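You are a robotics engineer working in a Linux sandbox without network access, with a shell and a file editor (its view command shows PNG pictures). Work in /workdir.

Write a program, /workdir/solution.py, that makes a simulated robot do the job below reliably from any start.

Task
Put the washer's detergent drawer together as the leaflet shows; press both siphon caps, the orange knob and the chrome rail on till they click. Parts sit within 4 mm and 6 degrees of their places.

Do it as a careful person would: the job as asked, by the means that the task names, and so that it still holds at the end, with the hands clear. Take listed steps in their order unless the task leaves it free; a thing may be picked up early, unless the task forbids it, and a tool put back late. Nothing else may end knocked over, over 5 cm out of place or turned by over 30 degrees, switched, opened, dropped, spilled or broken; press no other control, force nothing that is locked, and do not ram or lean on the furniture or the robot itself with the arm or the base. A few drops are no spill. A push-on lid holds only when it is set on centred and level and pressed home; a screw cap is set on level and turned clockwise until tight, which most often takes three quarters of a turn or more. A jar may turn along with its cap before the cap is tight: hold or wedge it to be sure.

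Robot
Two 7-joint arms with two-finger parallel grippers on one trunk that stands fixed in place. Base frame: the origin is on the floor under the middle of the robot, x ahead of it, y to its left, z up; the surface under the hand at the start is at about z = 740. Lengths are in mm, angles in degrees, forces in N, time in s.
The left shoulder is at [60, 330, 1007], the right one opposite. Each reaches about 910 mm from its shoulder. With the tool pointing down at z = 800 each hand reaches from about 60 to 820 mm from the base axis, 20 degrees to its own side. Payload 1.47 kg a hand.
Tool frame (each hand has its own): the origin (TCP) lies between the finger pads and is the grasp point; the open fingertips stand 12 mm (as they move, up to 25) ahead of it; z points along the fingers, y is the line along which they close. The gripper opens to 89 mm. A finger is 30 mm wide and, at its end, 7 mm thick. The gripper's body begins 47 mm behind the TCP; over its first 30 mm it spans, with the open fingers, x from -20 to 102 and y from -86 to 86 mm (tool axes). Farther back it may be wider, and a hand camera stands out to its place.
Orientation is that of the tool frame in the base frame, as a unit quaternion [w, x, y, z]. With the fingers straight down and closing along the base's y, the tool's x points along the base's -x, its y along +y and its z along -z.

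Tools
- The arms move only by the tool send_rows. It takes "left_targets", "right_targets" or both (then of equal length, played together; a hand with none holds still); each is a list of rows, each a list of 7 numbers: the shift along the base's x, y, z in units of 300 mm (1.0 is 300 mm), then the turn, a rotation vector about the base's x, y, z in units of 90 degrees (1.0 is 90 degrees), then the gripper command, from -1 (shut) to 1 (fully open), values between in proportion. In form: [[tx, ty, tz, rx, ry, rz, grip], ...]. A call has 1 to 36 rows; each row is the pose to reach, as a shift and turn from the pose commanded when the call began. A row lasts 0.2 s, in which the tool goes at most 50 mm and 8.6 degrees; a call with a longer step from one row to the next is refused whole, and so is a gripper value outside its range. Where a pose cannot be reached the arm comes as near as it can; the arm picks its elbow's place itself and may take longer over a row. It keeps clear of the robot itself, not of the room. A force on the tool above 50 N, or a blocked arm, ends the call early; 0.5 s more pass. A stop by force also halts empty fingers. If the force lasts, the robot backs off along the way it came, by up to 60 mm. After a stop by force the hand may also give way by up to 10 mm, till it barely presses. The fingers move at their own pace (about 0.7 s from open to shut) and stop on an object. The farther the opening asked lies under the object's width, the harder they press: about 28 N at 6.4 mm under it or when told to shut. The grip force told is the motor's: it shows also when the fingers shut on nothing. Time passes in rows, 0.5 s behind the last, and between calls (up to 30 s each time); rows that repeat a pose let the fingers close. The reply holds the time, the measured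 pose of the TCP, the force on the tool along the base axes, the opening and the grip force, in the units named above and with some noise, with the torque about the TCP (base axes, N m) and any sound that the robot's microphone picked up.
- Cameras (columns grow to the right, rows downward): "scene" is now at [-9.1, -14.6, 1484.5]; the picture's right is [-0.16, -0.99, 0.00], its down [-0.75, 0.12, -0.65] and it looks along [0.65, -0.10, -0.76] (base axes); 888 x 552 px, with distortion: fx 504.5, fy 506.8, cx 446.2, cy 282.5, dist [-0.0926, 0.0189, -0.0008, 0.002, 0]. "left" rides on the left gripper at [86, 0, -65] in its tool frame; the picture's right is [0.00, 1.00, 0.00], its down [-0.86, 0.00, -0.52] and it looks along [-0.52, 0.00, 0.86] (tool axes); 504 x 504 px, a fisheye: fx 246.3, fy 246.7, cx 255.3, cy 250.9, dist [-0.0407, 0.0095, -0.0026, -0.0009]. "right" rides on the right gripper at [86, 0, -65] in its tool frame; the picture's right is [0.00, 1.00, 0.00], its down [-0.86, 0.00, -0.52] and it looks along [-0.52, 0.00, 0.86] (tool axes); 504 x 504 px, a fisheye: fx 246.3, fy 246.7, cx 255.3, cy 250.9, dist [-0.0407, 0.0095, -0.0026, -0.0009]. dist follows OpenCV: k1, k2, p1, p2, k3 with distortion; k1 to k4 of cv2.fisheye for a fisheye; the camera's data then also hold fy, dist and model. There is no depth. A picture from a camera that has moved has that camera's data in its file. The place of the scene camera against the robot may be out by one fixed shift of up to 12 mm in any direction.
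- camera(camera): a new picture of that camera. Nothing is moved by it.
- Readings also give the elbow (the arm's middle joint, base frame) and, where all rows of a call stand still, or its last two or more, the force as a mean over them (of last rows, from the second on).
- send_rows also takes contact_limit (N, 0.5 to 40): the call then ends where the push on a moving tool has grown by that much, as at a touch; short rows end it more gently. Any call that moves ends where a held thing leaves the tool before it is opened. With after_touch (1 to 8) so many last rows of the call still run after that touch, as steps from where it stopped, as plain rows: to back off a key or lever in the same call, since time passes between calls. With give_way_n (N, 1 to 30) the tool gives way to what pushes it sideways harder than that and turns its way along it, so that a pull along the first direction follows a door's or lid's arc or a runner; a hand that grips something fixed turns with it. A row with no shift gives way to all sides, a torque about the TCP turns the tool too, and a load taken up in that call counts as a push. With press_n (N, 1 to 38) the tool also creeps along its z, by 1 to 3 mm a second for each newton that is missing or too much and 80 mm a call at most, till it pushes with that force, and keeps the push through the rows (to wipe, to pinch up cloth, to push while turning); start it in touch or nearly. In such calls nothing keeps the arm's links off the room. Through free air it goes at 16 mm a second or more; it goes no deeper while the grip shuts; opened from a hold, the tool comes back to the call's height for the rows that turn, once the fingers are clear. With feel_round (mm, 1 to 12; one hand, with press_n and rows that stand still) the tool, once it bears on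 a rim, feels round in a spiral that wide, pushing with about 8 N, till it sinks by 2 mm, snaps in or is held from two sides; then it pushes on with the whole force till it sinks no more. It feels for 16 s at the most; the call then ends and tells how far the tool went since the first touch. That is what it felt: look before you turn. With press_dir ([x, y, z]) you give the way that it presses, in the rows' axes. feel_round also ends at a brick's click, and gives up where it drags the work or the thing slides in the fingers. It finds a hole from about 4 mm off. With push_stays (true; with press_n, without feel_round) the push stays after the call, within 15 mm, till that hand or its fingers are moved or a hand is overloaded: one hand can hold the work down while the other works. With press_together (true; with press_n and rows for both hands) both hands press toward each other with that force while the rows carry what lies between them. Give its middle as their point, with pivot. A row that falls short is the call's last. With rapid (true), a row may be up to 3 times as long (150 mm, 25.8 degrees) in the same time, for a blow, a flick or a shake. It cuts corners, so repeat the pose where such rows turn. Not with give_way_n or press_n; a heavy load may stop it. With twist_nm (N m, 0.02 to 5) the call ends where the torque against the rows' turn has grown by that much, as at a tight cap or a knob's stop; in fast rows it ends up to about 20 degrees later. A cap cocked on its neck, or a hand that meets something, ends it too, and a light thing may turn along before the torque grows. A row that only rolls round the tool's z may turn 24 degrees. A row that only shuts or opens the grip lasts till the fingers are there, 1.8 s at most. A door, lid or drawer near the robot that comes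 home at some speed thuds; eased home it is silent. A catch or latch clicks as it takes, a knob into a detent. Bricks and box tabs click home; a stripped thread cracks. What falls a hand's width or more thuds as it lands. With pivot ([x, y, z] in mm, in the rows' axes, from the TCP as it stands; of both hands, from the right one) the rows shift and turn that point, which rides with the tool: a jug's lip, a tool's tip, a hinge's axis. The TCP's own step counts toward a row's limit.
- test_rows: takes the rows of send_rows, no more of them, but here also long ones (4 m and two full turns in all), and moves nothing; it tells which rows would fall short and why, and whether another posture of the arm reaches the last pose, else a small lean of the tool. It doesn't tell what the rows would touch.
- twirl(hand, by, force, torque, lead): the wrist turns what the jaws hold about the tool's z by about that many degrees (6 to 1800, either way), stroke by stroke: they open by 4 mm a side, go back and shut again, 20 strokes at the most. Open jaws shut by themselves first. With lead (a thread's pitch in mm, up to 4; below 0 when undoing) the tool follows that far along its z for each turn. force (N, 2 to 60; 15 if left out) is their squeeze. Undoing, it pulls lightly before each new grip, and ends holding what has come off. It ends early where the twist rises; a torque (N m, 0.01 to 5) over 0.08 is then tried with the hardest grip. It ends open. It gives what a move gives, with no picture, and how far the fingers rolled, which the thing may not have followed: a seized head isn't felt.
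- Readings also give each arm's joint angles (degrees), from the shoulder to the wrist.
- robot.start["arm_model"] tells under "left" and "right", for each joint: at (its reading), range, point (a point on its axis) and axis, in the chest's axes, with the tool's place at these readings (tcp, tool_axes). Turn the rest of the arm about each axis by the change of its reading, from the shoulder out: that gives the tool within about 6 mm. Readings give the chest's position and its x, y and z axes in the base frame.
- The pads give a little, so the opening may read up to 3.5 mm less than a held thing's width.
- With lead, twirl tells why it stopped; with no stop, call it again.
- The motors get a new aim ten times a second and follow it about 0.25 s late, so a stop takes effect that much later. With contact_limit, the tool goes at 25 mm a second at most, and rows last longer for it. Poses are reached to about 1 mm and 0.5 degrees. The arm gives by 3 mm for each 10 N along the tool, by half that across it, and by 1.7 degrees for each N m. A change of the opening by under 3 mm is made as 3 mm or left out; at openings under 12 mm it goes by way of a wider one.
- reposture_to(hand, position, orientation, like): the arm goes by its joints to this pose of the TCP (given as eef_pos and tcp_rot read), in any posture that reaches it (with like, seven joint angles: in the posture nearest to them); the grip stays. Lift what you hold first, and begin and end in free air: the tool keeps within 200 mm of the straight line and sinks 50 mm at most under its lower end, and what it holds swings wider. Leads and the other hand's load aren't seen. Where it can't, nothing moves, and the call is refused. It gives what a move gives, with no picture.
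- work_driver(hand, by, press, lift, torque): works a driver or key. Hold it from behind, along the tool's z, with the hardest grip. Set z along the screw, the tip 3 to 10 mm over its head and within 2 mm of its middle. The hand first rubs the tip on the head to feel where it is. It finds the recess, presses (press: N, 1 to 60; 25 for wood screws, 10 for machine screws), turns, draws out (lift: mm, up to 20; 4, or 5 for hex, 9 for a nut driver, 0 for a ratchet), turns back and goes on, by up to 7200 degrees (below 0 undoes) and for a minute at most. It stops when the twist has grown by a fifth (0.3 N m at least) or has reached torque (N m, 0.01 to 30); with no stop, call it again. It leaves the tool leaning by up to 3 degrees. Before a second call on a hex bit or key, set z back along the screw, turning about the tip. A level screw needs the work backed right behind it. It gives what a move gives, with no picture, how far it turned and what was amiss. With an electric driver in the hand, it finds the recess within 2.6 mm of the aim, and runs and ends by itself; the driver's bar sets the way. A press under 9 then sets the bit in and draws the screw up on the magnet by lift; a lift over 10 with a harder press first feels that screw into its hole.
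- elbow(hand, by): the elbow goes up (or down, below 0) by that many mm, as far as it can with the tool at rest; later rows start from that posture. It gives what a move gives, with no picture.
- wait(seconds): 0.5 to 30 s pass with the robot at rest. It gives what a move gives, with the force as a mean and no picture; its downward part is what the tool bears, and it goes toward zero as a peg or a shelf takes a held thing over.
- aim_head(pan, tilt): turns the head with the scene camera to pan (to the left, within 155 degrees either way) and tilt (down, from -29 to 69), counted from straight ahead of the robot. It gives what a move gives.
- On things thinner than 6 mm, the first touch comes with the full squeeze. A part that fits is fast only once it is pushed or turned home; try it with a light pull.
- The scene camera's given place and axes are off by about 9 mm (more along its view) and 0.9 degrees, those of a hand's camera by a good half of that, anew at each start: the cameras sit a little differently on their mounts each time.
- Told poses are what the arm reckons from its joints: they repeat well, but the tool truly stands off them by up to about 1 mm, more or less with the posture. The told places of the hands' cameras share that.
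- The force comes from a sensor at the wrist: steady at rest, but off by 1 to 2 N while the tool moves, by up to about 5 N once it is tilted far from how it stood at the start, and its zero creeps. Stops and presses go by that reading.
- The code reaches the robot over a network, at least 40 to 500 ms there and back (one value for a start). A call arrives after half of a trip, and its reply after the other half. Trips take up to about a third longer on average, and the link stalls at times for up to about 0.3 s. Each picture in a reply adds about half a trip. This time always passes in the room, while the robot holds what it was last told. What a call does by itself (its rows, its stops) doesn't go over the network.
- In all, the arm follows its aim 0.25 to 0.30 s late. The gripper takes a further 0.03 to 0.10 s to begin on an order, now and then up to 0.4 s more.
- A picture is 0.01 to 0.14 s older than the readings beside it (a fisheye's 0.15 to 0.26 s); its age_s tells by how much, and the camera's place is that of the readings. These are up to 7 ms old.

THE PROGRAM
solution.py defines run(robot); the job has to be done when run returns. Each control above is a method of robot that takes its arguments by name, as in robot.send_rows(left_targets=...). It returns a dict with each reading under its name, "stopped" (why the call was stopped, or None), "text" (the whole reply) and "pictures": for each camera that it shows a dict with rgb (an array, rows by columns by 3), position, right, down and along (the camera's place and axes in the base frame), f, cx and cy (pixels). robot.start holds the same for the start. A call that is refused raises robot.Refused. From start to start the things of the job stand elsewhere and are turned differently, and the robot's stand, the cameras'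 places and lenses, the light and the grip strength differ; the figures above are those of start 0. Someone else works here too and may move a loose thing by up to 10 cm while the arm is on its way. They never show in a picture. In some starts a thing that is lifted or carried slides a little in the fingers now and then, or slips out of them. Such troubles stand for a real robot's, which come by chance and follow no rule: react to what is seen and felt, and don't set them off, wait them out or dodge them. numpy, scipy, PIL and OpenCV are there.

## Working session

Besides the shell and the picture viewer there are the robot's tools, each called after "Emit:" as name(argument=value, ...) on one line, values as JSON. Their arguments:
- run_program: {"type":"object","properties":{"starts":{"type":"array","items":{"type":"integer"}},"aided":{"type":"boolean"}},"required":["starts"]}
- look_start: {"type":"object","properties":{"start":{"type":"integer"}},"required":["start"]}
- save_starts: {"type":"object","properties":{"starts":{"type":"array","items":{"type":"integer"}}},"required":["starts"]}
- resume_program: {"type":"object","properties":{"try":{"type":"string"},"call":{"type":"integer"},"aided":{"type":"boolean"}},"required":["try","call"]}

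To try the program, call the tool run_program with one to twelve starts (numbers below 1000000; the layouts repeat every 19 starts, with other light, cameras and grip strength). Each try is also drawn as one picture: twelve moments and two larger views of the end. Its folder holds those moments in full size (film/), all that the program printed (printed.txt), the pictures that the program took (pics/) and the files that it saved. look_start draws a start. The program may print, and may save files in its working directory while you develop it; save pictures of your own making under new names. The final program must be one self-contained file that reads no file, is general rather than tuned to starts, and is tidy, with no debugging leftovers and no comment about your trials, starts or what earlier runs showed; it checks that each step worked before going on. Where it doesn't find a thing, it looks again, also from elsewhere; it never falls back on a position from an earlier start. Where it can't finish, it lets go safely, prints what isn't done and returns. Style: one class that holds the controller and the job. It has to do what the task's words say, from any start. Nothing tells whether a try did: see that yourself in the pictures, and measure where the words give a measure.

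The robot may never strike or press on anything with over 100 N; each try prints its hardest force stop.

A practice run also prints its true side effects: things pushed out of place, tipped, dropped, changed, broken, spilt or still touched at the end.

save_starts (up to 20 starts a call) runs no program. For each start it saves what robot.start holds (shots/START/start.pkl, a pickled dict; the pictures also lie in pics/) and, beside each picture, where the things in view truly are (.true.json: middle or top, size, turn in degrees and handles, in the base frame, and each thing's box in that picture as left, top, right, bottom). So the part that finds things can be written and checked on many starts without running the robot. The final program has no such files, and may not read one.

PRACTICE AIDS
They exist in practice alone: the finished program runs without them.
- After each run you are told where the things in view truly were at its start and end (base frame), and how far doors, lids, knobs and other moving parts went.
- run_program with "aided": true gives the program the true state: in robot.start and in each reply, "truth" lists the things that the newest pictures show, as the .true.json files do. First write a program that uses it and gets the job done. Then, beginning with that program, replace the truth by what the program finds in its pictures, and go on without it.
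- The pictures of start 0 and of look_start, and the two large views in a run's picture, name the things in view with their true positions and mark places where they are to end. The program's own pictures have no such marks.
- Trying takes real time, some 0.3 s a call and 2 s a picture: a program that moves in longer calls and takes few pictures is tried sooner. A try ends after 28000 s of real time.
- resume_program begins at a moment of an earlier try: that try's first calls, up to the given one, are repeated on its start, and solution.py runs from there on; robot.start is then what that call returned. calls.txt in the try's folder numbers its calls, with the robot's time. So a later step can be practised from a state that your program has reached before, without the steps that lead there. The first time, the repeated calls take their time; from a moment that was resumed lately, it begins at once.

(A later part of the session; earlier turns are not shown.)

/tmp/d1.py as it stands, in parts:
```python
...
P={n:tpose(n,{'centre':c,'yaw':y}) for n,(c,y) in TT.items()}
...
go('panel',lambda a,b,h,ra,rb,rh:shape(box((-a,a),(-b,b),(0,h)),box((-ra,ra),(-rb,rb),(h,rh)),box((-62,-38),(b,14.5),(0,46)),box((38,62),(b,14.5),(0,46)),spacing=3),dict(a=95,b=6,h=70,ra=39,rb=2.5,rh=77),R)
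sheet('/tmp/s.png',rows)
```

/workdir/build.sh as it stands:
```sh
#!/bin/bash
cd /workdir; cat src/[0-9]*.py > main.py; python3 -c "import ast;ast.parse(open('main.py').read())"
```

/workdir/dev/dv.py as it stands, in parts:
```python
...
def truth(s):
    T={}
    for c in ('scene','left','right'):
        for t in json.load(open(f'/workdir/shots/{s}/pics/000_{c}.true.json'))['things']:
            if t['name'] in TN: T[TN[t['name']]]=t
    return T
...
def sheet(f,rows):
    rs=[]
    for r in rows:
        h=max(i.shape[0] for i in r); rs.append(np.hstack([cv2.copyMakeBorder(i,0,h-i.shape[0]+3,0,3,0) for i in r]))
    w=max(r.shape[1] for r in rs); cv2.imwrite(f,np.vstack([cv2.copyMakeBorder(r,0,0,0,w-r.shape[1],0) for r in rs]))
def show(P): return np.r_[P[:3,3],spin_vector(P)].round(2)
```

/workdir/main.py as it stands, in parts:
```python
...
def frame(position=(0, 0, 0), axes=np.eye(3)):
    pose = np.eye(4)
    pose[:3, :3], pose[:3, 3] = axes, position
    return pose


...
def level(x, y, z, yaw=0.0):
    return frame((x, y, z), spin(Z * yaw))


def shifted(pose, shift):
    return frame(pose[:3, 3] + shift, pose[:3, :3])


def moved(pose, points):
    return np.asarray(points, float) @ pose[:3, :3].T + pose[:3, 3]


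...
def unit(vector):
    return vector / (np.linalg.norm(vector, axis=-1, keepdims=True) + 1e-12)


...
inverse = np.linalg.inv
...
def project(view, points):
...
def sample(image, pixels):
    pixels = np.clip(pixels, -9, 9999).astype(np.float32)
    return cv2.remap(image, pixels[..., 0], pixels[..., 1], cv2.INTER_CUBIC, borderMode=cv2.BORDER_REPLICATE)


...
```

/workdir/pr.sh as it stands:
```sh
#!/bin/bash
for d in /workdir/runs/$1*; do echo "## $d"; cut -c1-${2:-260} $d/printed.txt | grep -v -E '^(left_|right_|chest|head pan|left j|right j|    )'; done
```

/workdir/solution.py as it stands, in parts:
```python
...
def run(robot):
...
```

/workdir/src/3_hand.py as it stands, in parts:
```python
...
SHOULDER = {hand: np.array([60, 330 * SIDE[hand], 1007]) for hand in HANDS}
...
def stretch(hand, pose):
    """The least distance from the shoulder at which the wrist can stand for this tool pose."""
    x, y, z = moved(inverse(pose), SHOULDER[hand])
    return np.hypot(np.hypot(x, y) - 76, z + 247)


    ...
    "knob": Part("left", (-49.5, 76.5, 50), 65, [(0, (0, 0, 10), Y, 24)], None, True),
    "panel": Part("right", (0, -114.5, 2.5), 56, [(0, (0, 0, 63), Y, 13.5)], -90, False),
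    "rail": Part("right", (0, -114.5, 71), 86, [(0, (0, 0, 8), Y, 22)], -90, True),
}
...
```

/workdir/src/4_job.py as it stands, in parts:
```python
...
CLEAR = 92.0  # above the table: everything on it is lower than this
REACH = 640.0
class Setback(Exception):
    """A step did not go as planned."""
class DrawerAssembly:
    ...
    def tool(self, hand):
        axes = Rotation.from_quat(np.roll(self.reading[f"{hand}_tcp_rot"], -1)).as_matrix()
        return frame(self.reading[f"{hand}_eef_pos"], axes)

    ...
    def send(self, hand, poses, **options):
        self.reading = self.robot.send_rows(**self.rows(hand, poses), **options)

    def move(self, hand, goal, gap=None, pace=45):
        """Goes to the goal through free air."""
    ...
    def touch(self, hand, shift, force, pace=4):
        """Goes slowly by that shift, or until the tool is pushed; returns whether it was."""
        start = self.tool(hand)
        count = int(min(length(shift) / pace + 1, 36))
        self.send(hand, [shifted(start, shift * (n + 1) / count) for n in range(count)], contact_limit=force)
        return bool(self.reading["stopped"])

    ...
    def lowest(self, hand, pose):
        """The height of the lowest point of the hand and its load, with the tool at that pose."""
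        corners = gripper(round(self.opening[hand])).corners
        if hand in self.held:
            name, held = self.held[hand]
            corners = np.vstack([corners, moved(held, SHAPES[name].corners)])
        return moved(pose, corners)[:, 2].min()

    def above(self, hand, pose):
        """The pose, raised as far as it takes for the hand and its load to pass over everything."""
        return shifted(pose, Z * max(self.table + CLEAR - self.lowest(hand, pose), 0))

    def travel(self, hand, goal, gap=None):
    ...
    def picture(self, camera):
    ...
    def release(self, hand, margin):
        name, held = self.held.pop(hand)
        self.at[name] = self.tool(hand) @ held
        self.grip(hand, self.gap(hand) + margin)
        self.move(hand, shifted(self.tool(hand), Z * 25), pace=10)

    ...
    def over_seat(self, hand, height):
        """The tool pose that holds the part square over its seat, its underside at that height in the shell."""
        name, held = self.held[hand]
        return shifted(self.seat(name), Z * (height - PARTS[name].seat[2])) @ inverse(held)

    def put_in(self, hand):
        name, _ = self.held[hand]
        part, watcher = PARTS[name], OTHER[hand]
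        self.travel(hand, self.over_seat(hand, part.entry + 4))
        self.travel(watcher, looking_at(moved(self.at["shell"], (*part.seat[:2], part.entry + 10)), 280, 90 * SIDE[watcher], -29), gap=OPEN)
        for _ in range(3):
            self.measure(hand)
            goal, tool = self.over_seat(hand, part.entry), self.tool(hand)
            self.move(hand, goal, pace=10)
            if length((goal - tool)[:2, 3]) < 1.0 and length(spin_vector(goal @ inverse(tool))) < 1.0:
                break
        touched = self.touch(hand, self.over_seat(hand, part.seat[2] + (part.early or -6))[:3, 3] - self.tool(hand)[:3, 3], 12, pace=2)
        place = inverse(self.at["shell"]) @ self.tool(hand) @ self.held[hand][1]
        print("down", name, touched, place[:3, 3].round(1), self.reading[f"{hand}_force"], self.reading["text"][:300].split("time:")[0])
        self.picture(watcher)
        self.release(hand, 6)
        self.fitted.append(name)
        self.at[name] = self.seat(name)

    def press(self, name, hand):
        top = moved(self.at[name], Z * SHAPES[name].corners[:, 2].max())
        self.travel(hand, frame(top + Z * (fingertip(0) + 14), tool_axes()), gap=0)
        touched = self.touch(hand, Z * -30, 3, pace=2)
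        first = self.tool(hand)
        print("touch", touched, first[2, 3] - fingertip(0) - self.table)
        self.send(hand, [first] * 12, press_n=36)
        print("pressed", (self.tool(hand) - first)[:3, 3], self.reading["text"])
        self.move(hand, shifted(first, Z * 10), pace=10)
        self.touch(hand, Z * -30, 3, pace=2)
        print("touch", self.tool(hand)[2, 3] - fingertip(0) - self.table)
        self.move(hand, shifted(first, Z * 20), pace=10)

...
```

View /tmp/a.png

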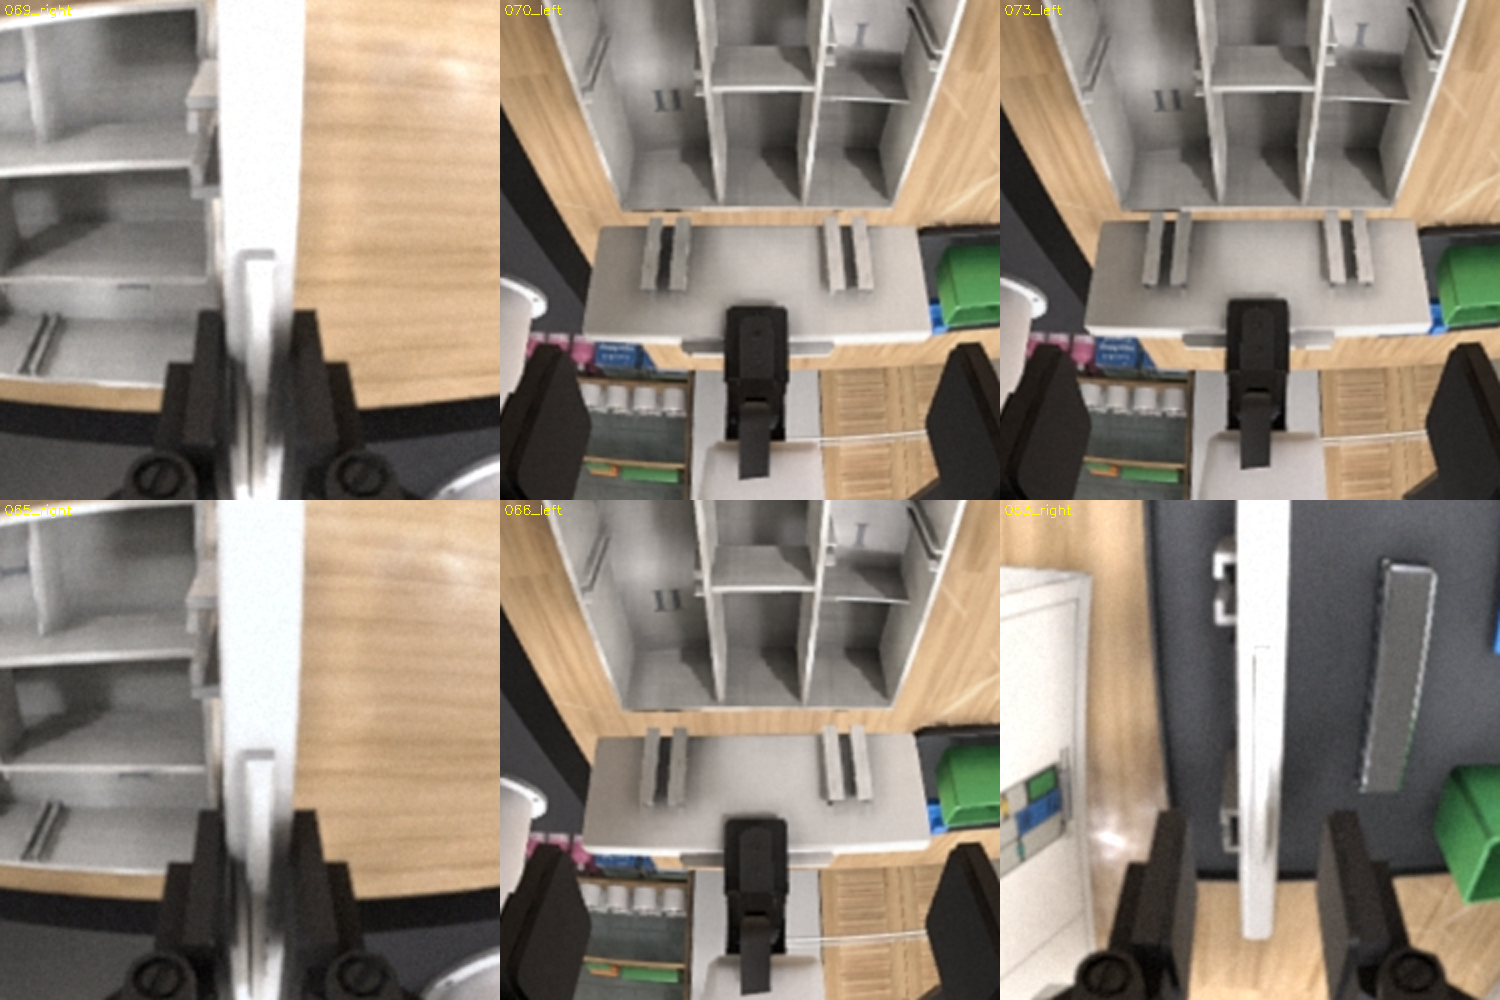

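```bash
cd /workdir && cat > /tmp/d5.py <<'E'
exec(open('/tmp/d1.py').read().split("rows=[]")[0])
Rn=[58,61,63,66,68,70,73,76,78,81,83]
g=fit('panel',P['panel'],R,(3,3,.01,.3,.3,3)).pose
print(show(g))
def ortho(v,pose,xs,ys,z,s=10):
    X_,Y_=np.meshgrid(np.arange(*xs,1/s),np.arange(ys[1],ys[0],-1/s))
    px=project(v,moved(pose,np.dstack([X_,Y_,np.full_like(X_,z)])))
    im=sample(v.rgb,px)[...,::-1].copy()
    for x in range(int(xs[0]),int(xs[1]),2): cv2.line(im,(int((x-xs[0])*s),0),(int((x-xs[0])*s),10 if x%10==0 else 4),(0,255,255))
    for y in range(int(ys[0]),int(ys[1]),2):
        cv2.line(im,(0,int((ys[1]-y)*s)),(10 if y%10==0 else 4,int((ys[1]-y)*s)),(0,255,255))
        if y%10==0: cv2.putText(im,str(y),(12,int((ys[1]-y)*s)+4),0,.4,(0,255,255))
    return im
rows=[]
for n,v in zip(Rn,R):
    e=moved(inverse(g),v.pose[:3,3]); print(n,e.round())
ims=[]
for n,v in zip(Rn,R):
    for xs in ((30,70),(-70,-30)):
        im=ortho(v,g,xs,(-10,22),46,7); cv2.putText(im,str(n),(100,25),0,.5,(0,0,255)); ims.append(im)
sheet('/tmp/s.png',[ims[i:i+6] for i in range(0,len(ims),6)])
E
python3 /tmp/d5.py
```

```text
[ 737.29 -364.71  743.94    0.78   -0.72  -93.52]
58 [ -70. -110.  202.]
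61 [ 14. -73. 170.]
63 [149. -74. 129.]
66 [  65. -111.  165.]
68 [  1. -69. 169.]
70 [  3. -23. 219.]
73 [ 59.  31. 208.]
76 [109. -77. 174.]
78 [  84. -123.  157.]
81 [ 39. -33. 256.]
83 [-73. -80. 278.]
```

View /tmp/s.png

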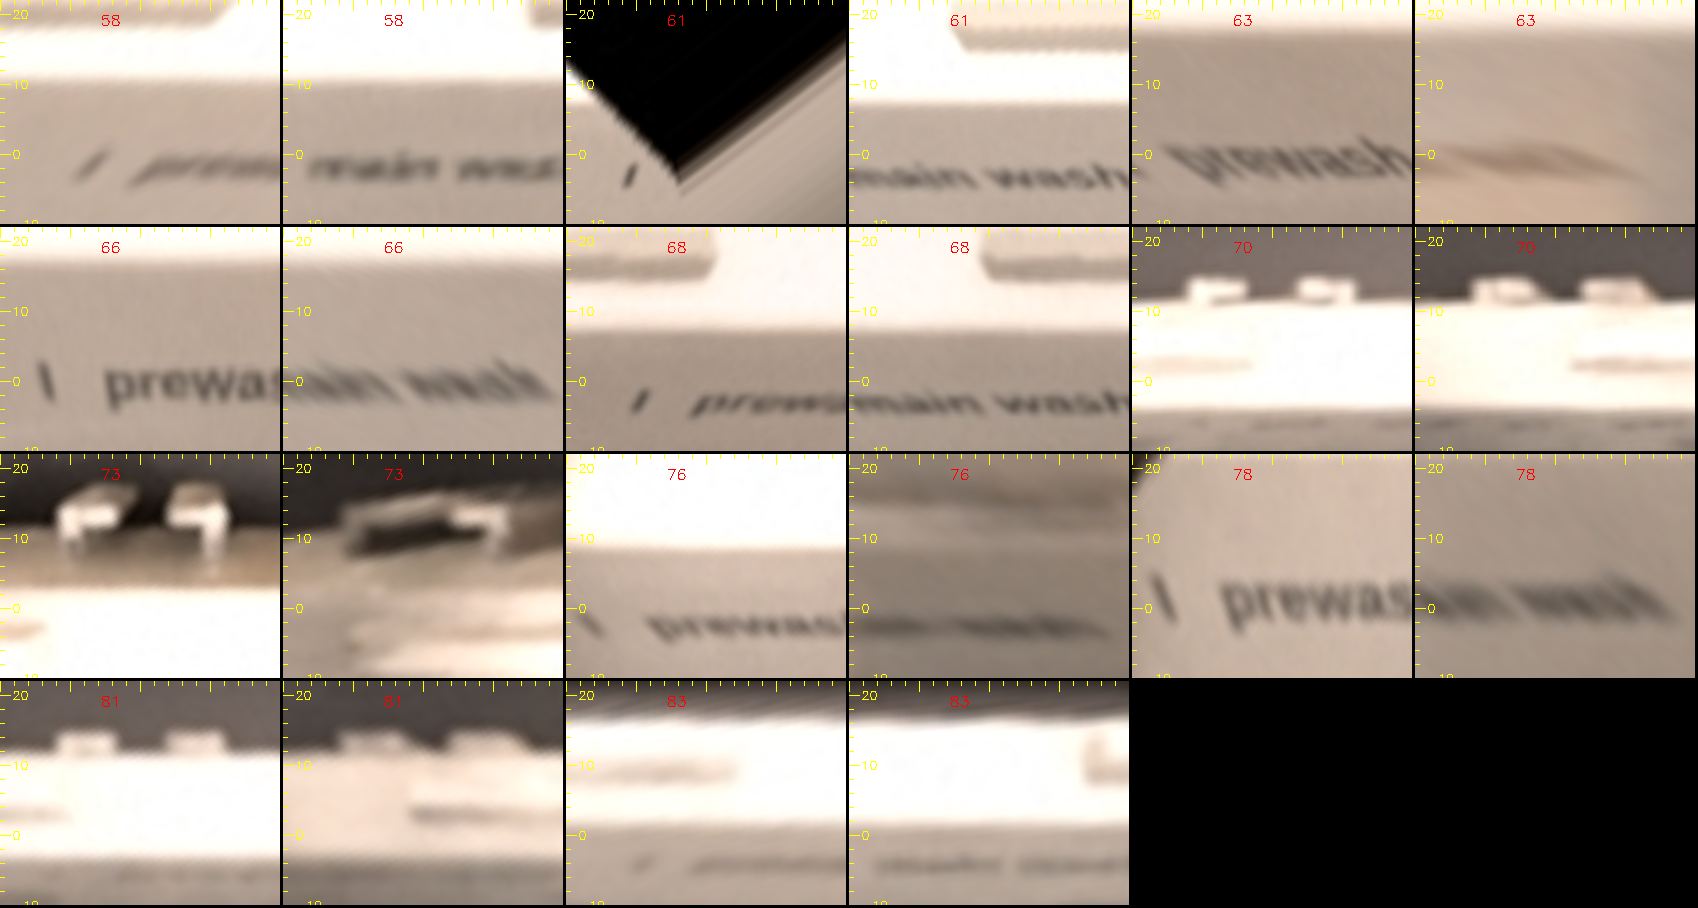

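```bash
cd /workdir && cat > /tmp/d6.py <<'E'
exec(open('/tmp/d5.py').read().split("rows=[]\nfor")[0])
T=truth(9); print(T['shell'],T['panel'])
Sn=[8,11,13,15,18,21,23,26,28,31,33,36,38,41,43,46,48,51,53,56]
V=vs('right',Sn)
t=T['shell']; g=level(*t['centre'][:2],740,t['yaw'])@frame((0,9,0))
g=fit('shell',g,V,(3,3,1,.3,.3,3)).pose; print(show(g))
ims=[]
for n,v in zip(Sn,V):
    e=moved(inverse(g),v.pose[:3,3]); print(n,e.round())
    if e[1]<-60:
      for xs in ((30,70),(-70,-30)):
        im=ortho(v,g,xs,(-122,-90),50,7); cv2.putText(im,str(n),(100,25),0,.5,(0,0,255)); ims.append(im)
sheet('/tmp/s.png',[ims[i:i+6] for i in range(0,len(ims),6)])
E
python3 /tmp/d6.py
```

```text
[ 737.29 -364.71  743.94    0.78   -0.72  -93.52]
{'name': 'detergent drawer shell', 'centre': [577.0, -95.0, 769.0], 'size': [160.0, 218.0, 58.0], 'yaw': -96.0, 'tilt': 0, 'foot_top_z': [740.0, 798.0], 'box': [227, 220, 327, 330]} {'name': 'drawer front panel', 'centre': [740.0, -364.0, 782.0], 'size': [190.0, 21.0, 77.0], 'yaw': -93.0, 'tilt': 0, 'foot_top_z': [744.0, 821.0], 'box': [155, 322, 200, 352]}
[586.75 -96.7  739.61  -0.16  -0.02 -96.  ]
8 [ -6.  58. 272.]
11 [ -5.  53. 212.]
13 [  1.  -7. 211.]
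15 [  8. -66. 211.]
18 [ -0.   9. 194.]
21 [ 72.  78. 220.]
23 [113.   1. 220.]
26 [-27.  46. 211.]
28 [-14. -73. 210.]
31 [  93. -141.  185.]
33 [ 107. -208.  120.]
36 [ 61. -15. 185.]
38 [ 47.  -6. 277.]
41 [ -3.  36. 278.]
43 [-45.  28. 244.]
46 [-59. -14. 243.]
48 [ -65. -156.  185.]
51 [ -65. -224.  120.]
53 [-46. -13. 277.]
56 [ -3.  37. 277.]
```

View /tmp/s.png

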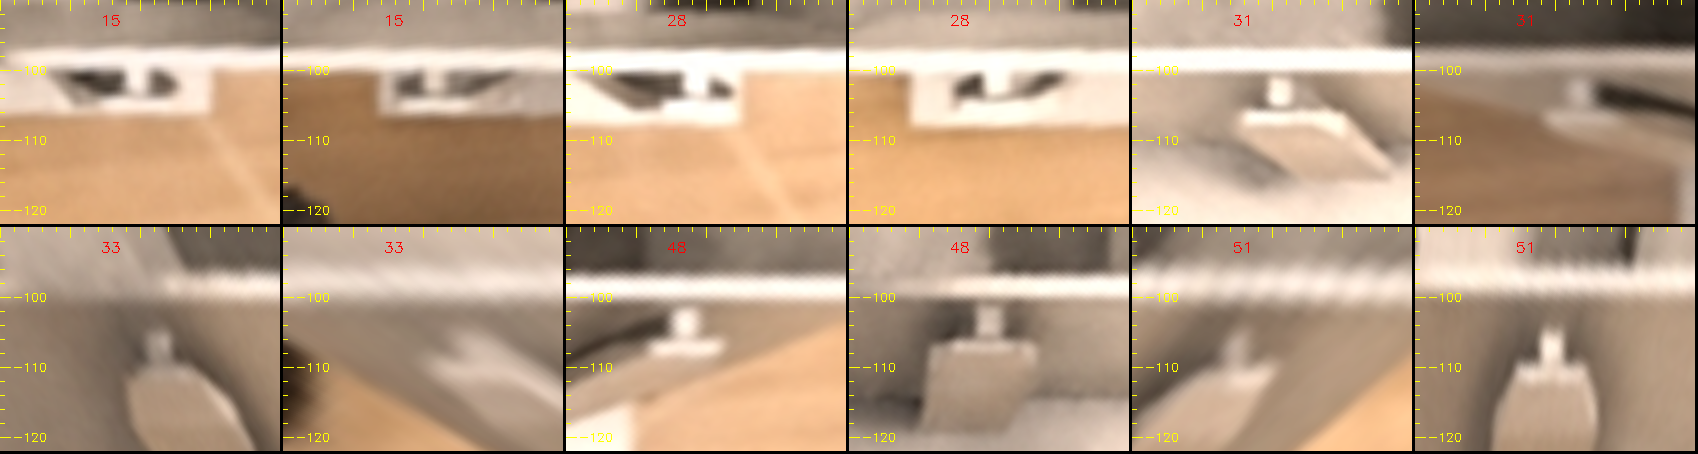

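```bash
cd /workdir
./pr.sh 009 200; ./pr.sh 010 200 | tail -40; ./pr.sh 008 200 | tail -30
```

```text
## /workdir/runs/009_start9
== before blue cap: call 38 t=102.5 real=97
  locate blue cap 1.0 [ 686.6  221.7  756.5 -141.9]
  locate blue cap 0.99 [ 686.5  221.3  755.9 -134.9]
took blue cap 312 [676.7 207.5 775.6  54.8   0.    0. ] 26 26.0
  locate blue cap 0.9 [442.  188.1 752.  114.1]
  locate blue cap 0.91 [442.8 188.1 751.4 114.5]
took blue cap 49 [429.9 210.6 768.5 -60.2  -0.  -55. ] 26 25.5
measure blue cap 0.89 0.61 [-0.8  0.2 54.3] [0.4 2.6 0.2]
measure blue cap 0.88 0.72 [ 0.3  0.9 49.8] [0.1 0.6 0. ]
down blue cap False [ 2.9 60.  15.7] [-0.5, 0.1, 0.0] 
touch True 67.30783691695683
   [82 send_rows t=198.2] heard: snap [57.6, 12.3, -22.3, 127.7, 7.7, 40.8, 30.0] [-27.7, -10.5, 50.1, 135.1, 47.3, 50.3, 82.0]
pressed [ 2.9 -2.6 -1.2] time: 198.2
heard: snap
touch 66.20783691695681
== before pink cap: call 85 t=203.0 real=225
  locate pink cap 1.0 [595.1 189.2 757.6  25.1]
  locate pink cap 0.95 [593.8 188.6 757.7 122.2]
took pink cap 52 [574.8 206.6 773.1 -43.3   0.  -55. ] 26 25.5
measure pink cap 0.9 0.83 [-1.   0.7 54. ] [ 0.  -1.4  0.1]
measure pink cap 0.9 0.79 [ 0.9 -0.4 49.9] [ 0.2 -0.6  0.1]
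down pink cap False [53.  60.7 15.7] [-0.4, 0.1, -0.3] 
touch True 67.90783691695685
   [115 send_rows t=268.6] heard: snap [-21.2, 32.6, 58.7, 115.7, -36.2, 51.7, 57.3] [-22.4, 1.7, 44.2, 127.0, 36.4, 46.5, 87.3]
pressed [ 3.2 -2.8 -1.3] time: 268.6
heard: snap
touch 66.50783691695676
== before gate: call 118 t=273.3 real=317
  locate gate 0.94 [726.8 146.5 774.1  86.5]
  locate gate 0.96 [726.5 148.4 774.1  87.8]
took gate 4 [726.5 148.4 812.7 -92.2   0.    0. ] 12 12.0
measure gate 0.87 0.84 [ 1.7  0.5 58.8] [ 0.1 -1.2 -0.2]
measure gate 0.78 0.81 [ 0.1  0.  54.7] [ 0.3  0.3 -0.2]
down gate True [-49.3  -5.3   5.5] [-0.6, 0.5, 0.7] 
== before divider: call 142 t=325.3 real=384
  locate divider 0.62 [733.1 268.  774.1  87.6]
  locate divider 0.89 [732.1 268.  774.2  85. ]
took divider 5 [732.1 268.  812.8 -95.    0.    0. ] 12 12.0
measure divider 0.87 0.73 [ 0.6 -0.8 49. ] [-0.7  0.3  0.4]
down divider True [52.1 11.4  4.2] [-0.7, 0.5, 0.6] 
== before insert: call 163 t=374.9 real=456
  locate insert 0.82 [ 611.3 -286.8  772.7  -94.4]
  locate insert 0.96 [ 610.9 -286.7  772.6  -93.7]
took insert 14 [ 610.8 -286.7  812.2  -93.7    0.     0. ] 60 60.1
measure insert 0.75 0.44 [ 1.2 -0.8 58.8] [-0.4 -0.3 -0.2]
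measure insert 0.79 0.49 [-0.4  0.6 54.7] [-0.1 -0.6  1.2]
measure insert 0.78 0.42 [ 0.3 -1.5 54.7] [-1.1  0.   1. ]
down insert True [ 53.  -64.9   5. ] [0.0, -0.5, 0.9] 
== before cover: call 190 t=432.4 real=542
  locate cover 0.8 [ 603.  -420.9  756.2   -3.3]
  locate cover 1.0 [ 602.9 -422.1  756.1   -3.6]
took cover 10 [ 602.9 -422.1  781.3   -3.6    0.     0. ] 30 29.9
measure cover 0.8 0.61 [-0.3 -2.1 22.5] [ 0.1 -5.9 -0.2]
measure cover 0.75 0.65 [-0.1 -0.7 17.1] [-0.4 -1.8 -0.1]
measure cover 0.74 0.64 [-0.6  0.5 17.7] [-0.2 -0.8  0.3]
down cover True [  3.4 -53.1  48.5] [0.2, -0.5, 0.0] 
== before knob: call 218 t=483.4 real=617
  locate knob 0.99 [623.  284.3 751.5   7.9]
  locate knob 1.0 [622.5 284.8 751.5  23.3]
took knob 10 [622.5 284.8 772.5  -6.7   0.    0. ] 24 23.9
measure knob 0.8 0.71 [-0.9  0.4 18.2] [ 0.1  0.8 -0.4]
down knob True [-49.9  76.6  55.6] [-0.5, 0.3, 0.1] 
touch True 67.50783691695676
   [245 send_rows t=538.4] heard: snap [-33.0, 9.1, 70.7, 138.4, -14.1, 39.4, 48.7] [-8.7, -18.9, 36.7, 142.1, 50.4, 50.4, 85.6]
pressed [ 3.1 -3.5 -1.7] time: 538.4
heard: snap
touch 66.30783691695683
== before panel: call 248 t=543.1 real=706
  locate panel 0.42 [ 793.9 -272.9  781.3  -89.1]
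  locate panel 0.36 [ 786.4 -326.4  781.4  -89.7]
  locate panel 0.48 [ 785.3 -339.9  781.4  -89.2]
Traceback (most recent call last):
  File "solution.py", line 7, in run
  File "/workdir/dev/hook.py", line 38, in fit_part
  File "/workdir/main.py", line 962, in fit_part
  File "/workdir/main.py", line 729, in search
main.Setback: the panel is not to be seen
## /workdir/runs/010_start9
== before panel: call 248 t=542.1 real=579
  locate panel 0.88 [ 741.2 -365.   781.5  -93.5]
  locate panel 0.73 [ 740.8 -365.1  781.8  -93.7]
took panel 304 [ 736.7 -364.8  818.1   86.3    0.     0. ] 12 13.5
  locate panel 0.84 [ 444.1 -189.   777.5   46. ]
  locate panel 0.78 [ 444.1 -189.8  777.7   46. ]
took panel 301 [ 447.1 -192.6  814.1   46.     0.     0. ] 12 13.5
  locate panel 0.63 [ 449.4 -186.   802.2  -96.8]
  locate panel 0.44 [ 450.7 -189.2  777.3  -98.2]
Traceback (most recent call last):
  File "solution.py", line 7, in run
  File "/workdir/dev/hook.py", line 38, in fit_part
  File "/workdir/main.py", line 979, in fit_part
  File "/workdir/main.py", line 883, in take
main.Setback: the panel is gone from where it was
  locate blue cap 0.93 [443.6 190.6 751.7 -63.1]
  locate blue cap 0.95 [443.  190.8 751.1 -61.5]
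took blue cap 302 [434.6 205.6 768.1 -60.3   0.    0. ] 26 25.2
  locate blue cap 0.94 [443.9 190.5 750.7 -59.6]
  locate blue cap 0.97 [443.7 190.7 751.7 127.2]
took blue cap 302 [435.2 205.5 768.4 -60.3   0.    0. ] 26 25.2
  locate blue cap 0.91 [442.7 190.7 752.1 112.8]
  locate blue cap 0.95 [442.  190.7 751.4 103.6]
took blue cap 302 [433.4 205.4 767.9 -59.6   0.    0. ] 26 25.2
  locate blue cap 0.92 [443.9 190.  751.1 -63.5]
  locate blue cap 1.0 [443.1 190.5 750.7 -62.2]
took blue cap 302 [434.6 205.2 767.8 -60.2   0.    0. ] 26 25.2
  locate blue cap 0.93 [443.3 190.6 750.6 -60.2]
  locate blue cap 0.98 [443.  190.7 751.8 124.3]
took blue cap 302 [434.5 205.4 768.5 -60.1   0.    0. ] 26 25.2
  locate blue cap 0.91 [443.9 190.6 752.2 112.7]
  locate blue cap 0.97 [443.6 190.5 751.7 130.9]
took blue cap 302 [435.2 205.2 768.4 -60.4   0.    0. ] 26 25.2
  locate blue cap 0.93 [443.3 189.9 752.  115.8]
  locate blue cap 0.99 [443.1 190.1 751.6 137.4]
took blue cap 302 [434.5 204.7 768.3 -59.5   0.    0. ] 26 25.2
   [224 send_rows t=495.2] heard: thud | stopped in row 6 (left hand): the held thing left the tool; the commanded pose is now the measured one [17.5, -4.9, 1.0, 141.6, 0.0, 43.3, -41.0] [-32.2, -23.7
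Traceback (most recent call last):
  File "solution.py", line 7, in run
  File "/workdir/dev/hook.py", line 38, in fit_part
  File "/workdir/main.py", line 964, in fit_part
  File "/workdir/main.py", line 893, in lay_down
  File "/workdir/main.py", line 625, in travel
  File "/workdir/main.py", line 593, in move
main.Setback: stopped in row 6 (left hand): the held thing left the tool; the commanded pose is now the measured one
```

```bash
cd /workdir && python3 - <<'E'
import re
p='src/3_hand.py'; s=open(p).read()
s=s.replace('(0, -114.5, 2.5)','(0, -115.5, 2.5)').replace('(0, -114.5, 71)','(0, -115.5, 69)')
open(p,'w').write(s)
p='src/4_job.py'; s=open(p).read()
s=s.replace('''        return shifted(pose, Z * max(self.table + CLEAR - self.lowest(hand, pose), 0))
''','''        pose = shifted(pose, Z * max(self.table + CLEAR - self.lowest(hand, pose), 0))
        inward = unit((SHOULDER[hand] - pose[:3, 3]) * [1, 1, 0])
        return shifted(pose, inward * max(stretch(hand, pose) - REACH + 10, 0))
''')
s=s.replace('''        self.send(hand, [first] * 12, press_n=36)
        print("pressed", (self.tool(hand) - first)[:3, 3], self.reading["text"])
''','''        if not touched:
            raise Setback("nothing there")
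        inward = unit((SHOULDER[hand] - first[:3, 3]) * [1, 1, 0])
        for depth in (4, 4, 4):
            before = self.tool(hand)
            self.send(hand, [shifted(before, (inward * 0.33 - Z) * depth * (n + 1) / 4) for n in range(4)] + [shifted(before, (inward * 0.33 - Z) * depth)] * 2)
            print("pressed", (self.tool(hand) - first)[:3, 3], self.reading[f"{hand}_force"], self.reading["stopped"])
''')
s=s.replace('''        self.picture(watcher)
        self.release(hand, 6)''','''        self.picture(watcher)
        if name == "panel" and place[2, 3] > 20:
            for dy in (-0.8, 0.8, -1.6):
                self.move(hand, shifted(self.over_seat(hand, part.entry), Y * dy), pace=10)
                self.touch(hand, Z * -58, 12, pace=2)
                place = inverse(self.at["shell"]) @ self.tool(hand) @ self.held[hand][1]
                print("down", dy, place[:3, 3].round(1))
                if place[2, 3] < 20:
                    break
        self.release(hand, 6)''')
open(p,'w').write(s)
E
./build.sh; grep -n "commanded\|def rows" -A3 src/4_job.py | head -20
```

```text
33:    def rows(self, hand, poses):
34-        start, grip = self.tool(hand), 2 * self.opening[hand] / OPEN - 1
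35-        return {f"{hand}_targets": [np.r_[(pose - start)[:3, 3] / 300, spin_vector(pose @ inverse(start)) / 90,
36-                                          grip].tolist() for pose in poses]}
```

```bash
cd /workdir && python3 - <<'E'
p='src/4_job.py'; s=open(p).read()
s=s.replace('''        self.move(hand, shifted(first, Z * 10), pace=10)
        self.touch(hand, Z * -30, 3, pace=2)
''','''        self.send(hand, [shifted(self.tool(hand), (Z - inward * 0.33) * 12)] * 2)
        self.move(hand, shifted(first, Z * 8), pace=10)
        self.touch(hand, Z * -30, 3, pace=2)
''')
open(p,'w').write(s)
E
./build.sh
```

```text
(no output)
```

Emit:
run_program(starts=[1,5,4,15])

```text
start 1: the program ran to its end; ended at 181 s after 89 calls; force stops 0; side effects: none; picture: runs/012_start1/film.png
truly, at the start (base frame, mm): detergent drawer shell middle [604.0, -41.0, 769.0], turned -75.0 degrees; liquid gate middle [662.0, 162.0, 775.0], turned -86.0 degrees; drawer divider middle [655.0, 281.0, 775.0], turned -86.0 degrees; prewash insert middle [557.0, -243.0, 773.0], turned -85.0 degrees; softener cover middle [568.0, -378.0, 756.0], turned 5.0 degrees; drawer front panel middle [696.0, -302.0, 782.0], turned -85.0 degrees; blue siphon cap middle [501.0, 221.0, 757.0], turned 78.0 degrees; pink siphon cap middle [563.0, 137.0, 757.0], turned 114.0 degrees; release knob middle [544.0, 285.0, 752.0], turned -86.0 degrees; chrome grip rail middle [633.0, -307.0, 751.0], turned -85.0 degrees; drawer insert tray middle [598.0, 218.0, 749.0], turned -86.0 degrees; drawer front tray middle [618.0, -308.0, 749.0], turned -85.0 degrees
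truly, at the end (base frame, mm): detergent drawer shell middle [644.0, -73.0, 769.0], turned -75.0 degrees; prewash insert middle [557.0, -243.0, 773.0], turned -85.0 degrees; softener cover middle [568.0, -378.0, 756.0], turned 5.0 degrees; drawer front panel middle [370.0, -108.0, 778.0], turned 5.0 degrees; blue siphon cap middle [501.0, 221.0, 757.0], turned 78.0 degrees; pink siphon cap middle [563.0, 137.0, 757.0], turned 114.0 degrees; release knob middle [544.0, 285.0, 752.0], turned -86.0 degrees; chrome grip rail middle [387.0, -129.0, 751.0], turned 7.0 degrees; drawer front tray middle [617.0, -308.0, 749.0], turned -85.0 degrees; drawer insert tray middle [598.0, 218.0, 749.0], turned -86.0 degrees
left 0.7023596921036761 [594.41 233.67 740.07]
right 0.690277491920096 [ 619.58 -310.24  740.11]
right [np.float64(0.11), np.float64(0.06), np.float64(0.11), np.float64(0.11)] 0.32285911602209943 [-1.89  3.23 -2.66  0.49  1.47  0.06  0.44 -2.77  1.38 -1.17  0.09  0.18] [361.82  -1.61 737.85]
left [np.float64(0.11), np.float64(0.1), np.float64(0.15), np.float64(0.11)] 0.23595505617977527 [ -3.31   5.28 -11.72  -5.22   4.14   4.76  -3.26  11.51   6.39   3.76   0.55  -2.06] [359.76  -2.1  740.43]
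== before panel: call 35 t=84.3 real=105
  locate panel 0.82 [ 695.2 -303.8  782.1  -85.1]
  locate panel 0.69 [ 694.7 -301.7  782.5  -85.4]
took panel 5 [ 690.7 -302.   823.8  -85.4    0.     0. ] 13.5 13.6
lifted [-0.6, -0.5, -0.9]
measure panel 0.06 0.48 [-0.7  0.4 51.3] [-0.1 -0.1 -0.5]
measure panel 0.05 0.56 [-1.8  1.  49.8] [ 0.1  1.9 -0.4]
measure panel 0.05 0.59 [-1.1 -3.2 52.8] [-0.7 -0.1  0.4]
down panel False [   0.7 -114.9   -3.3] [-0.2, -0.1, -1.0] 
== before rail: call 60 t=129.0 real=182
  locate rail 0.7 [ 630.7 -307.6  751.3   95.7]
  locate rail 0.83 [ 630.4 -306.9  751.1   94.5]
took rail 14 [ 630.4 -306.9  771.3  -85.5    0.     0. ] 22 22.1
lifted [0.0, 0.0, 0.0]
measure rail 0.08 0.65 [-6.5  0.9 13.7] [ 1.9  2.7 -1.8]
measure rail 0.06 0.72 [-0.7  5.1 10.6] [ 2.3 -0.6 -1.6]
measure rail 0.12 0.71 [-0.   1.5 15.1] [1.3 0.1 0. ]
down rail False [   0.3 -114.5   62.8] [-0.4, -0.1, 0.0] 
touch False 75.16828831108091
Traceback (most recent call last):
  File "solution.py", line 7, in run
    for n in ('panel','rail'): j.fit_part(n)
                               ~~~~~~~~~~^^^
  File "/workdir/dev/hook.py", line 38, in fit_part
    s.now=name; s.save('before '+name); return super().fit_part(name)
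                                               ~~~~~~~~~~~~~~~~^^^^^^
  File "/workdir/main.py", line 1004, in fit_part
    self.press(name, hand)
    ~~~~~~~~~~^^^^^^^^^^^^
  File "/workdir/main.py", line 982, in press
    raise Setback("nothing there")
main.Setback: nothing there

start 5: the program ran to its end; ended at 123 s after 51 calls; force stops 0; side effects: none; picture: runs/012_start5/film.png
truly, at the start (base frame, mm): detergent drawer shell middle [686.0, -68.0, 769.0], turned -91.0 degrees; liquid gate middle [779.0, 124.0, 775.0], turned -80.0 degrees; drawer divider middle [758.0, 242.0, 775.0], turned -80.0 degrees; prewash insert middle [663.0, -269.0, 773.0], turned -95.0 degrees; softener cover middle [651.0, -403.0, 756.0], turned -5.0 degrees; drawer front panel middle [790.0, -350.0, 782.0], turned -95.0 degrees; blue siphon cap middle [644.0, 111.0, 756.0], turned -22.0 degrees; pink siphon cap middle [629.0, 178.0, 757.0], turned -122.0 degrees; release knob middle [648.0, 233.0, 752.0], turned -80.0 degrees; chrome grip rail middle [726.0, -344.0, 751.0], turned -95.0 degrees; drawer front tray middle [711.0, -343.0, 749.0], turned -95.0 degrees
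truly, at the end (base frame, mm): detergent drawer shell middle [440.0, -8.0, 769.0], turned -1.0 degrees; liquid gate middle [779.0, 124.0, 775.0], turned -80.0 degrees; drawer divider middle [758.0, 242.0, 775.0], turned -80.0 degrees; prewash insert middle [664.0, -269.0, 773.0], turned -95.0 degrees; softener cover middle [653.0, -403.0, 756.0], turned -5.0 degrees; drawer front panel middle [788.0, -337.0, 761.0], turned -93.0 degrees; blue siphon cap middle [644.0, 111.0, 756.0], turned -22.0 degrees; pink siphon cap middle [629.0, 178.0, 757.0], turned -122.0 degrees; release knob middle [648.0, 233.0, 752.0], turned -80.0 degrees; chrome grip rail middle [718.0, -345.0, 751.0], turned -81.0 degrees; drawer front tray middle [713.0, -343.0, 749.0], turned -95.0 degrees; detergent drawer leaflet middle [983.0, -209.0, 873.0], turned -95.0 degrees; drawer insert tray middle [710.0, 172.0, 749.0], turned -80.0 degrees
left 0.5817603984810358 [709.28 201.32 740.19]
right 0.6826111094077594 [ 739.84 -332.89  740.  ]
right [np.float64(0.96), np.float64(0.95), np.float64(0.99), np.float64(0.96)] 0.9798772169167803 [ 1.38  0.17 -3.11  0.21  0.51  0.1  -4.02 -2.52  3.48 -0.13  0.61  0.19] [441.16   0.65 740.06]
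left [np.float64(0.95), np.float64(0.95), np.float64(0.99), np.float64(0.98)] 0.9773250082155768 [ 3.11 -3.01 -3.29 -0.09 -0.27 -0.01 -1.97 -3.44  1.16  0.12 -0.24 -0.19] [439.19  -1.1  738.8 ]
== before panel: call 35 t=89.4 real=114
  locate panel 0.85 [ 791.5 -349.6  780.7  -94.8]
  locate panel 0.82 [ 790.7 -348.8  781.1  -95. ]
  locate panel 0.82 [ 791.  -348.9  781.4  -94.8]
  locate panel 0.84 [ 790.8 -348.9  781.1  -95. ]
  locate panel 0.82 [ 790.7 -348.7  780.9  -94.9]
took panel 22 [ 785.9 -348.3  822.2  -94.9    3.     0. ] 13.5 13.7
lifted [0.0, 0.1, -1.0]
   [51 send_rows t=122.4] stopped in row 4 (right hand): the held thing left the tool; the commanded pose is now the measured one [8.1, -22.8, -14.1, 133.2, -5.6, 68.8, -2.9] [7.9, 35.6, -8.6, 77.7, 5.9, 63.9, 77.7]
Traceback (most recent call last):
  File "solution.py", line 7, in run
    for n in ('panel','rail'): j.fit_part(n)
                               ~~~~~~~~~~^^^
  File "/workdir/dev/hook.py", line 38, in fit_part
    s.now=name; s.save('before '+name); return super().fit_part(name)
                                               ~~~~~~~~~~~~~~~~^^^^^^
  File "/workdir/main.py", line 1002, in fit_part
    self.put_in(hand)
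    ~~~~~~~~~~~^^^^^^
  File "/workdir/main.py", line 951, in put_in
    self.travel(hand, self.over_seat(hand, part.entry + 4))
    ~~~~~~~~~~~^^^^^^^^^^^^^^^^^^^^^^^^^^^^^^^^^^^^^^^^^^^^
  File "/workdir/main.py", line 643, in travel
    self.move(hand, end, gap)
    ~~~~~~~~~^^^^^^^^^^^^^^^^
  File "/workdir/main.py", line 608, in move
    raise Setback(self.reading["stopped"])
main.Setback: stopped in row 4 (right hand): the held thing left the tool; the commanded pose is now the measured one

start 4: the program ran to its end; ended at 183 s after 98 calls; force stops 0; side effects: none; picture: runs/012_start4/film.png
truly, at the start (base frame, mm): detergent drawer shell middle [650.0, -44.0, 769.0], turned 96.0 degrees; liquid gate middle [710.0, 147.0, 775.0], turned -89.0 degrees; drawer divider middle [708.0, 267.0, 775.0], turned -89.0 degrees; prewash insert middle [603.0, -241.0, 773.0], turned -91.0 degrees; softener cover middle [599.0, -376.0, 756.0], turned -1.0 degrees; drawer front panel middle [735.0, -314.0, 782.0], turned -91.0 degrees; blue siphon cap middle [564.0, 220.0, 757.0], turned 29.0 degrees; pink siphon cap middle [571.0, 115.0, 756.0], turned 69.0 degrees; release knob middle [598.0, 276.0, 752.0], turned -89.0 degrees; chrome grip rail middle [671.0, -313.0, 751.0], turned -91.0 degrees; hand towel middle [616.0, -759.0, 1173.0], its own corners [[495.0, -762.0, 1045.0], [734.0, -769.0, 1047.0], [732.0, -746.0, 1055.0], [498.0, -751.0, 1056.0]], 6% lying open; drawer insert tray middle [649.0, 206.0, 749.0], turned -89.0 degrees
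truly, at the end (base frame, mm): detergent drawer shell middle [419.0, -7.0, 769.0], turned 0.0 degrees; liquid gate middle [710.0, 147.0, 775.0], turned -89.0 degrees; drawer divider middle [708.0, 267.0, 775.0], turned -89.0 degrees; prewash insert middle [603.0, -241.0, 773.0], turned -91.0 degrees; softener cover middle [599.0, -376.0, 756.0], turned -1.0 degrees; drawer front panel middle [420.0, -110.0, 782.0], turned 0.0 degrees; blue siphon cap middle [564.0, 220.0, 757.0], turned 29.0 degrees; pink siphon cap middle [571.0, 115.0, 756.0], turned 69.0 degrees; release knob middle [598.0, 276.0, 752.0], turned -89.0 degrees; chrome grip rail middle [419.0, -114.0, 823.0], turned 0.0 degrees; drawer front tray middle [656.0, -312.0, 749.0], turned -91.0 degrees; drawer insert tray middle [649.0, 206.0, 749.0], turned -89.0 degrees
left 0.6900170164492343 [657.97 204.79 740.07]
right 0.7087732234310032 [ 666.8  -327.14  740.18]
right [np.float64(0.91), np.float64(0.95), np.float64(0.98), np.float64(0.96)] 0.9628879892037787 [ 3.86 -0.25  4.04  0.29 -0.05  0.41 -4.7   1.57 -2.78 -0.16  0.29 -0.47] [420.03   1.55 738.74]
left [np.float64(0.93), np.float64(0.94), np.float64(0.98), np.float64(0.93)] 0.9532068062827225 [-1.77  0.72  0.4   0.38  0.03 -0.02  1.92 -0.13 -0.28 -0.28 -0.07 -0.09] [419.55   1.09 738.96]
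== before panel: call 35 t=77.9 real=104
  locate panel 0.89 [ 736.6 -313.8  780.7  -91.1]
  locate panel 0.76 [ 735.4 -313.9  780.8  -91.4]
took panel 5 [ 731.1 -313.8  822.1  -91.4    0.     0. ] 13.5 13.7
lifted [0.1, 0.0, -0.8]
measure panel 0.88 0.82 [ 1.7 -0.6 58.2] [-0.1  0.1  0.2]
measure panel 0.88 0.84 [-0.3 -0.4 53.6] [ 0.1  0.2 -0.3]
down panel True [   1.  -114.9   50.4] [0.0, -0.8, -0.8] 
down -0.8 [   0.8 -115.3    5.3]
== before rail: call 59 t=119.0 real=174
  locate rail 0.81 [ 673.1 -311.8  749.8   89.7]
  locate rail 0.83 [ 671.4 -311.3  749.5   88.5]
took rail 23 [ 671.4 -311.3  772.7  -91.5    0.     0. ] 22 21.8
lifted [0.0, -0.1, -0.1]
measure rail 0.87 0.86 [ 1.9 -0.5 22. ] [ 1.3 -0.1  1.4]
measure rail 0.88 0.84 [ 0.3 -0.3 16.8] [ 0.8 -0.1 -0.1]
down rail True [   0.5 -114.7   76.6] [-0.6, 0.6, 1.4] 
touch True 91.43905893719489
pressed [-0.2 -0.4 -0.2] [-0.7, 0.0, 7.2] None
pressed [ 0.  -0.5 -0.3] [0.0, 0.1, 13.7] None
pressed [ 0.2 -0.2 -0.5] [-1.4, -1.2, 20.9] None
touch 91.33905893719486

start 15: the program ran to its end; ended at 184 s after 98 calls; force stops 0; side effects: none; picture: runs/012_start15/film.png
truly, at the start (base frame, mm): detergent drawer shell middle [586.0, -89.0, 769.0], turned -109.0 degrees; liquid gate middle [714.0, 117.0, 775.0], turned -91.0 degrees; drawer divider middle [716.0, 237.0, 775.0], turned -91.0 degrees; prewash insert middle [606.0, -295.0, 773.0], turned -84.0 degrees; softener cover middle [620.0, -429.0, 756.0], turned 6.0 degrees; drawer front panel middle [746.0, -350.0, 782.0], turned -84.0 degrees; blue siphon cap middle [642.0, 127.0, 757.0], turned 87.0 degrees; pink siphon cap middle [565.0, 177.0, 757.0], turned -1.0 degrees; release knob middle [606.0, 249.0, 752.0],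 turned -91.0 degrees; chrome grip rail middle [683.0, -357.0, 751.0], turned -84.0 degrees; hand towel middle [616.0, -759.0, 1173.0], its own corners [[495.0, -762.0, 1045.0], [734.0, -769.0, 1047.0], [732.0, -746.0, 1055.0], [498.0, -751.0, 1056.0]], 6% lying open; drawer insert tray middle [655.0, 178.0, 749.0], turned -91.0 degrees
truly, at the end (base frame, mm): detergent drawer shell middle [438.0, -9.0, 769.0], turned 0.0 degrees; liquid gate middle [714.0, 117.0, 775.0], turned -91.0 degrees; drawer divider middle [716.0, 237.0, 775.0], turned -91.0 degrees; prewash insert middle [606.0, -295.0, 773.0], turned -84.0 degrees; softener cover middle [620.0, -429.0, 756.0], turned 6.0 degrees; drawer front panel middle [439.0, -111.0, 782.0], turned 0.0 degrees; blue siphon cap middle [642.0, 127.0, 757.0], turned 87.0 degrees; pink siphon cap middle [565.0, 177.0, 757.0], turned -1.0 degrees; release knob middle [606.0, 249.0, 752.0], turned -91.0 degrees; chrome grip rail middle [439.0, -115.0, 822.0], turned 0.0 degrees; drawer front tray middle [668.0, -359.0, 749.0], turned -84.0 degrees; drawer insert tray middle [655.0, 178.0, 749.0], turned -91.0 degrees
left 0.6538570618264322 [686.26 190.94 740.26]
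right 0.6146170652000735 [ 723.49 -367.48  740.04]
right [np.float64(0.97), np.float64(0.95), np.float64(0.98), np.float64(0.96)] 0.9777168323620158 [ 1.95 -0.72 -2.22 -0.71  0.11 -0.45 -1.98  1.26  1.79  0.75 -0.03  0.41] [438.27   1.52 740.75]
left [np.float64(0.93), np.float64(0.94), np.float64(0.95), np.float64(0.91)] 0.9524584825789645 [-7.44  0.16  5.05  0.56  0.27 -0.53  7.78  0.19 -4.3  -0.42 -0.12  0.43] [438.42   0.47 739.46]
== before panel: call 35 t=78.1 real=102
  locate panel 0.86 [ 746.6 -349.3  781.6  -83.9]
  locate panel 0.59 [ 746.9 -349.2  781.9  -84. ]
took panel 4 [ 742.8 -349.6  823.2  -84.     0.     0. ] 13.5 13.6
lifted [-0.3, 0.3, -1.2]
measure panel 0.81 0.8 [ 0.6 -0.7 55.6] [-0.3  0.6  0.5]
measure panel 0.79 0.8 [ 0.3  1.1 53.8] [ 0.2 -0.2  0. ]
down panel True [   1.3 -114.2   51.5] [0.5, 0.1, 0.0] 
down -0.8 [   0.5 -116.5    5.8]
== before rail: call 59 t=119.7 real=173
  locate rail 0.82 [ 682.3 -356.   750.3   95.9]
  locate rail 0.89 [ 682.5 -353.1  750.1   96.1]
took rail 23 [ 682.5 -353.1  773.2  -83.9    0.     0. ] 22 22.0
lifted [-0.2, 0.5, -0.5]
measure rail 0.87 0.86 [ 4.2  0.3 22.2] [0.8 0.2 0.9]
measure rail 0.89 0.81 [ 0.4  0.5 16.3] [ 0.6 -0.5  0. ]
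down rail True [   0.7 -114.9   75.1] [-0.1, 0.3, -1.1] 
touch True 90.4437939872156
pressed [-0.1  0.2 -0.1] [-1.8, -0.2, 7.1] None
pressed [-0.2  0.2 -0.1] [-3.2, -1.9, 14.4] None
pressed [-0.2  0.1 -0.1] [-4.6, -2.2, 21.3] None
touch 90.34379398721558
```

```bash
cd /workdir
ls runs/012_start5/film; cat runs/012_start5/calls.txt | tail -12 | cut -c1-200
```

```text
00_0s.png
01_12s.png
02_19s.png
03_32s.png
04_45s.png
05_52s.png
06_69s.png
07_77s.png
08_92s.png
09_105s.png
10_113s.png
11_123s.png
40 101.8 s send_rows
41 102.2 s camera
42 105.4 s send_rows
43 105.8 s camera
44 109.0 s send_rows
45 109.4 s camera
46 112.6 s send_rows
47 115.0 s send_rows
48 116.7 s send_rows
49 118.6 s send_rows
50 120.7 s send_rows
51 122.4 s send_rows
```

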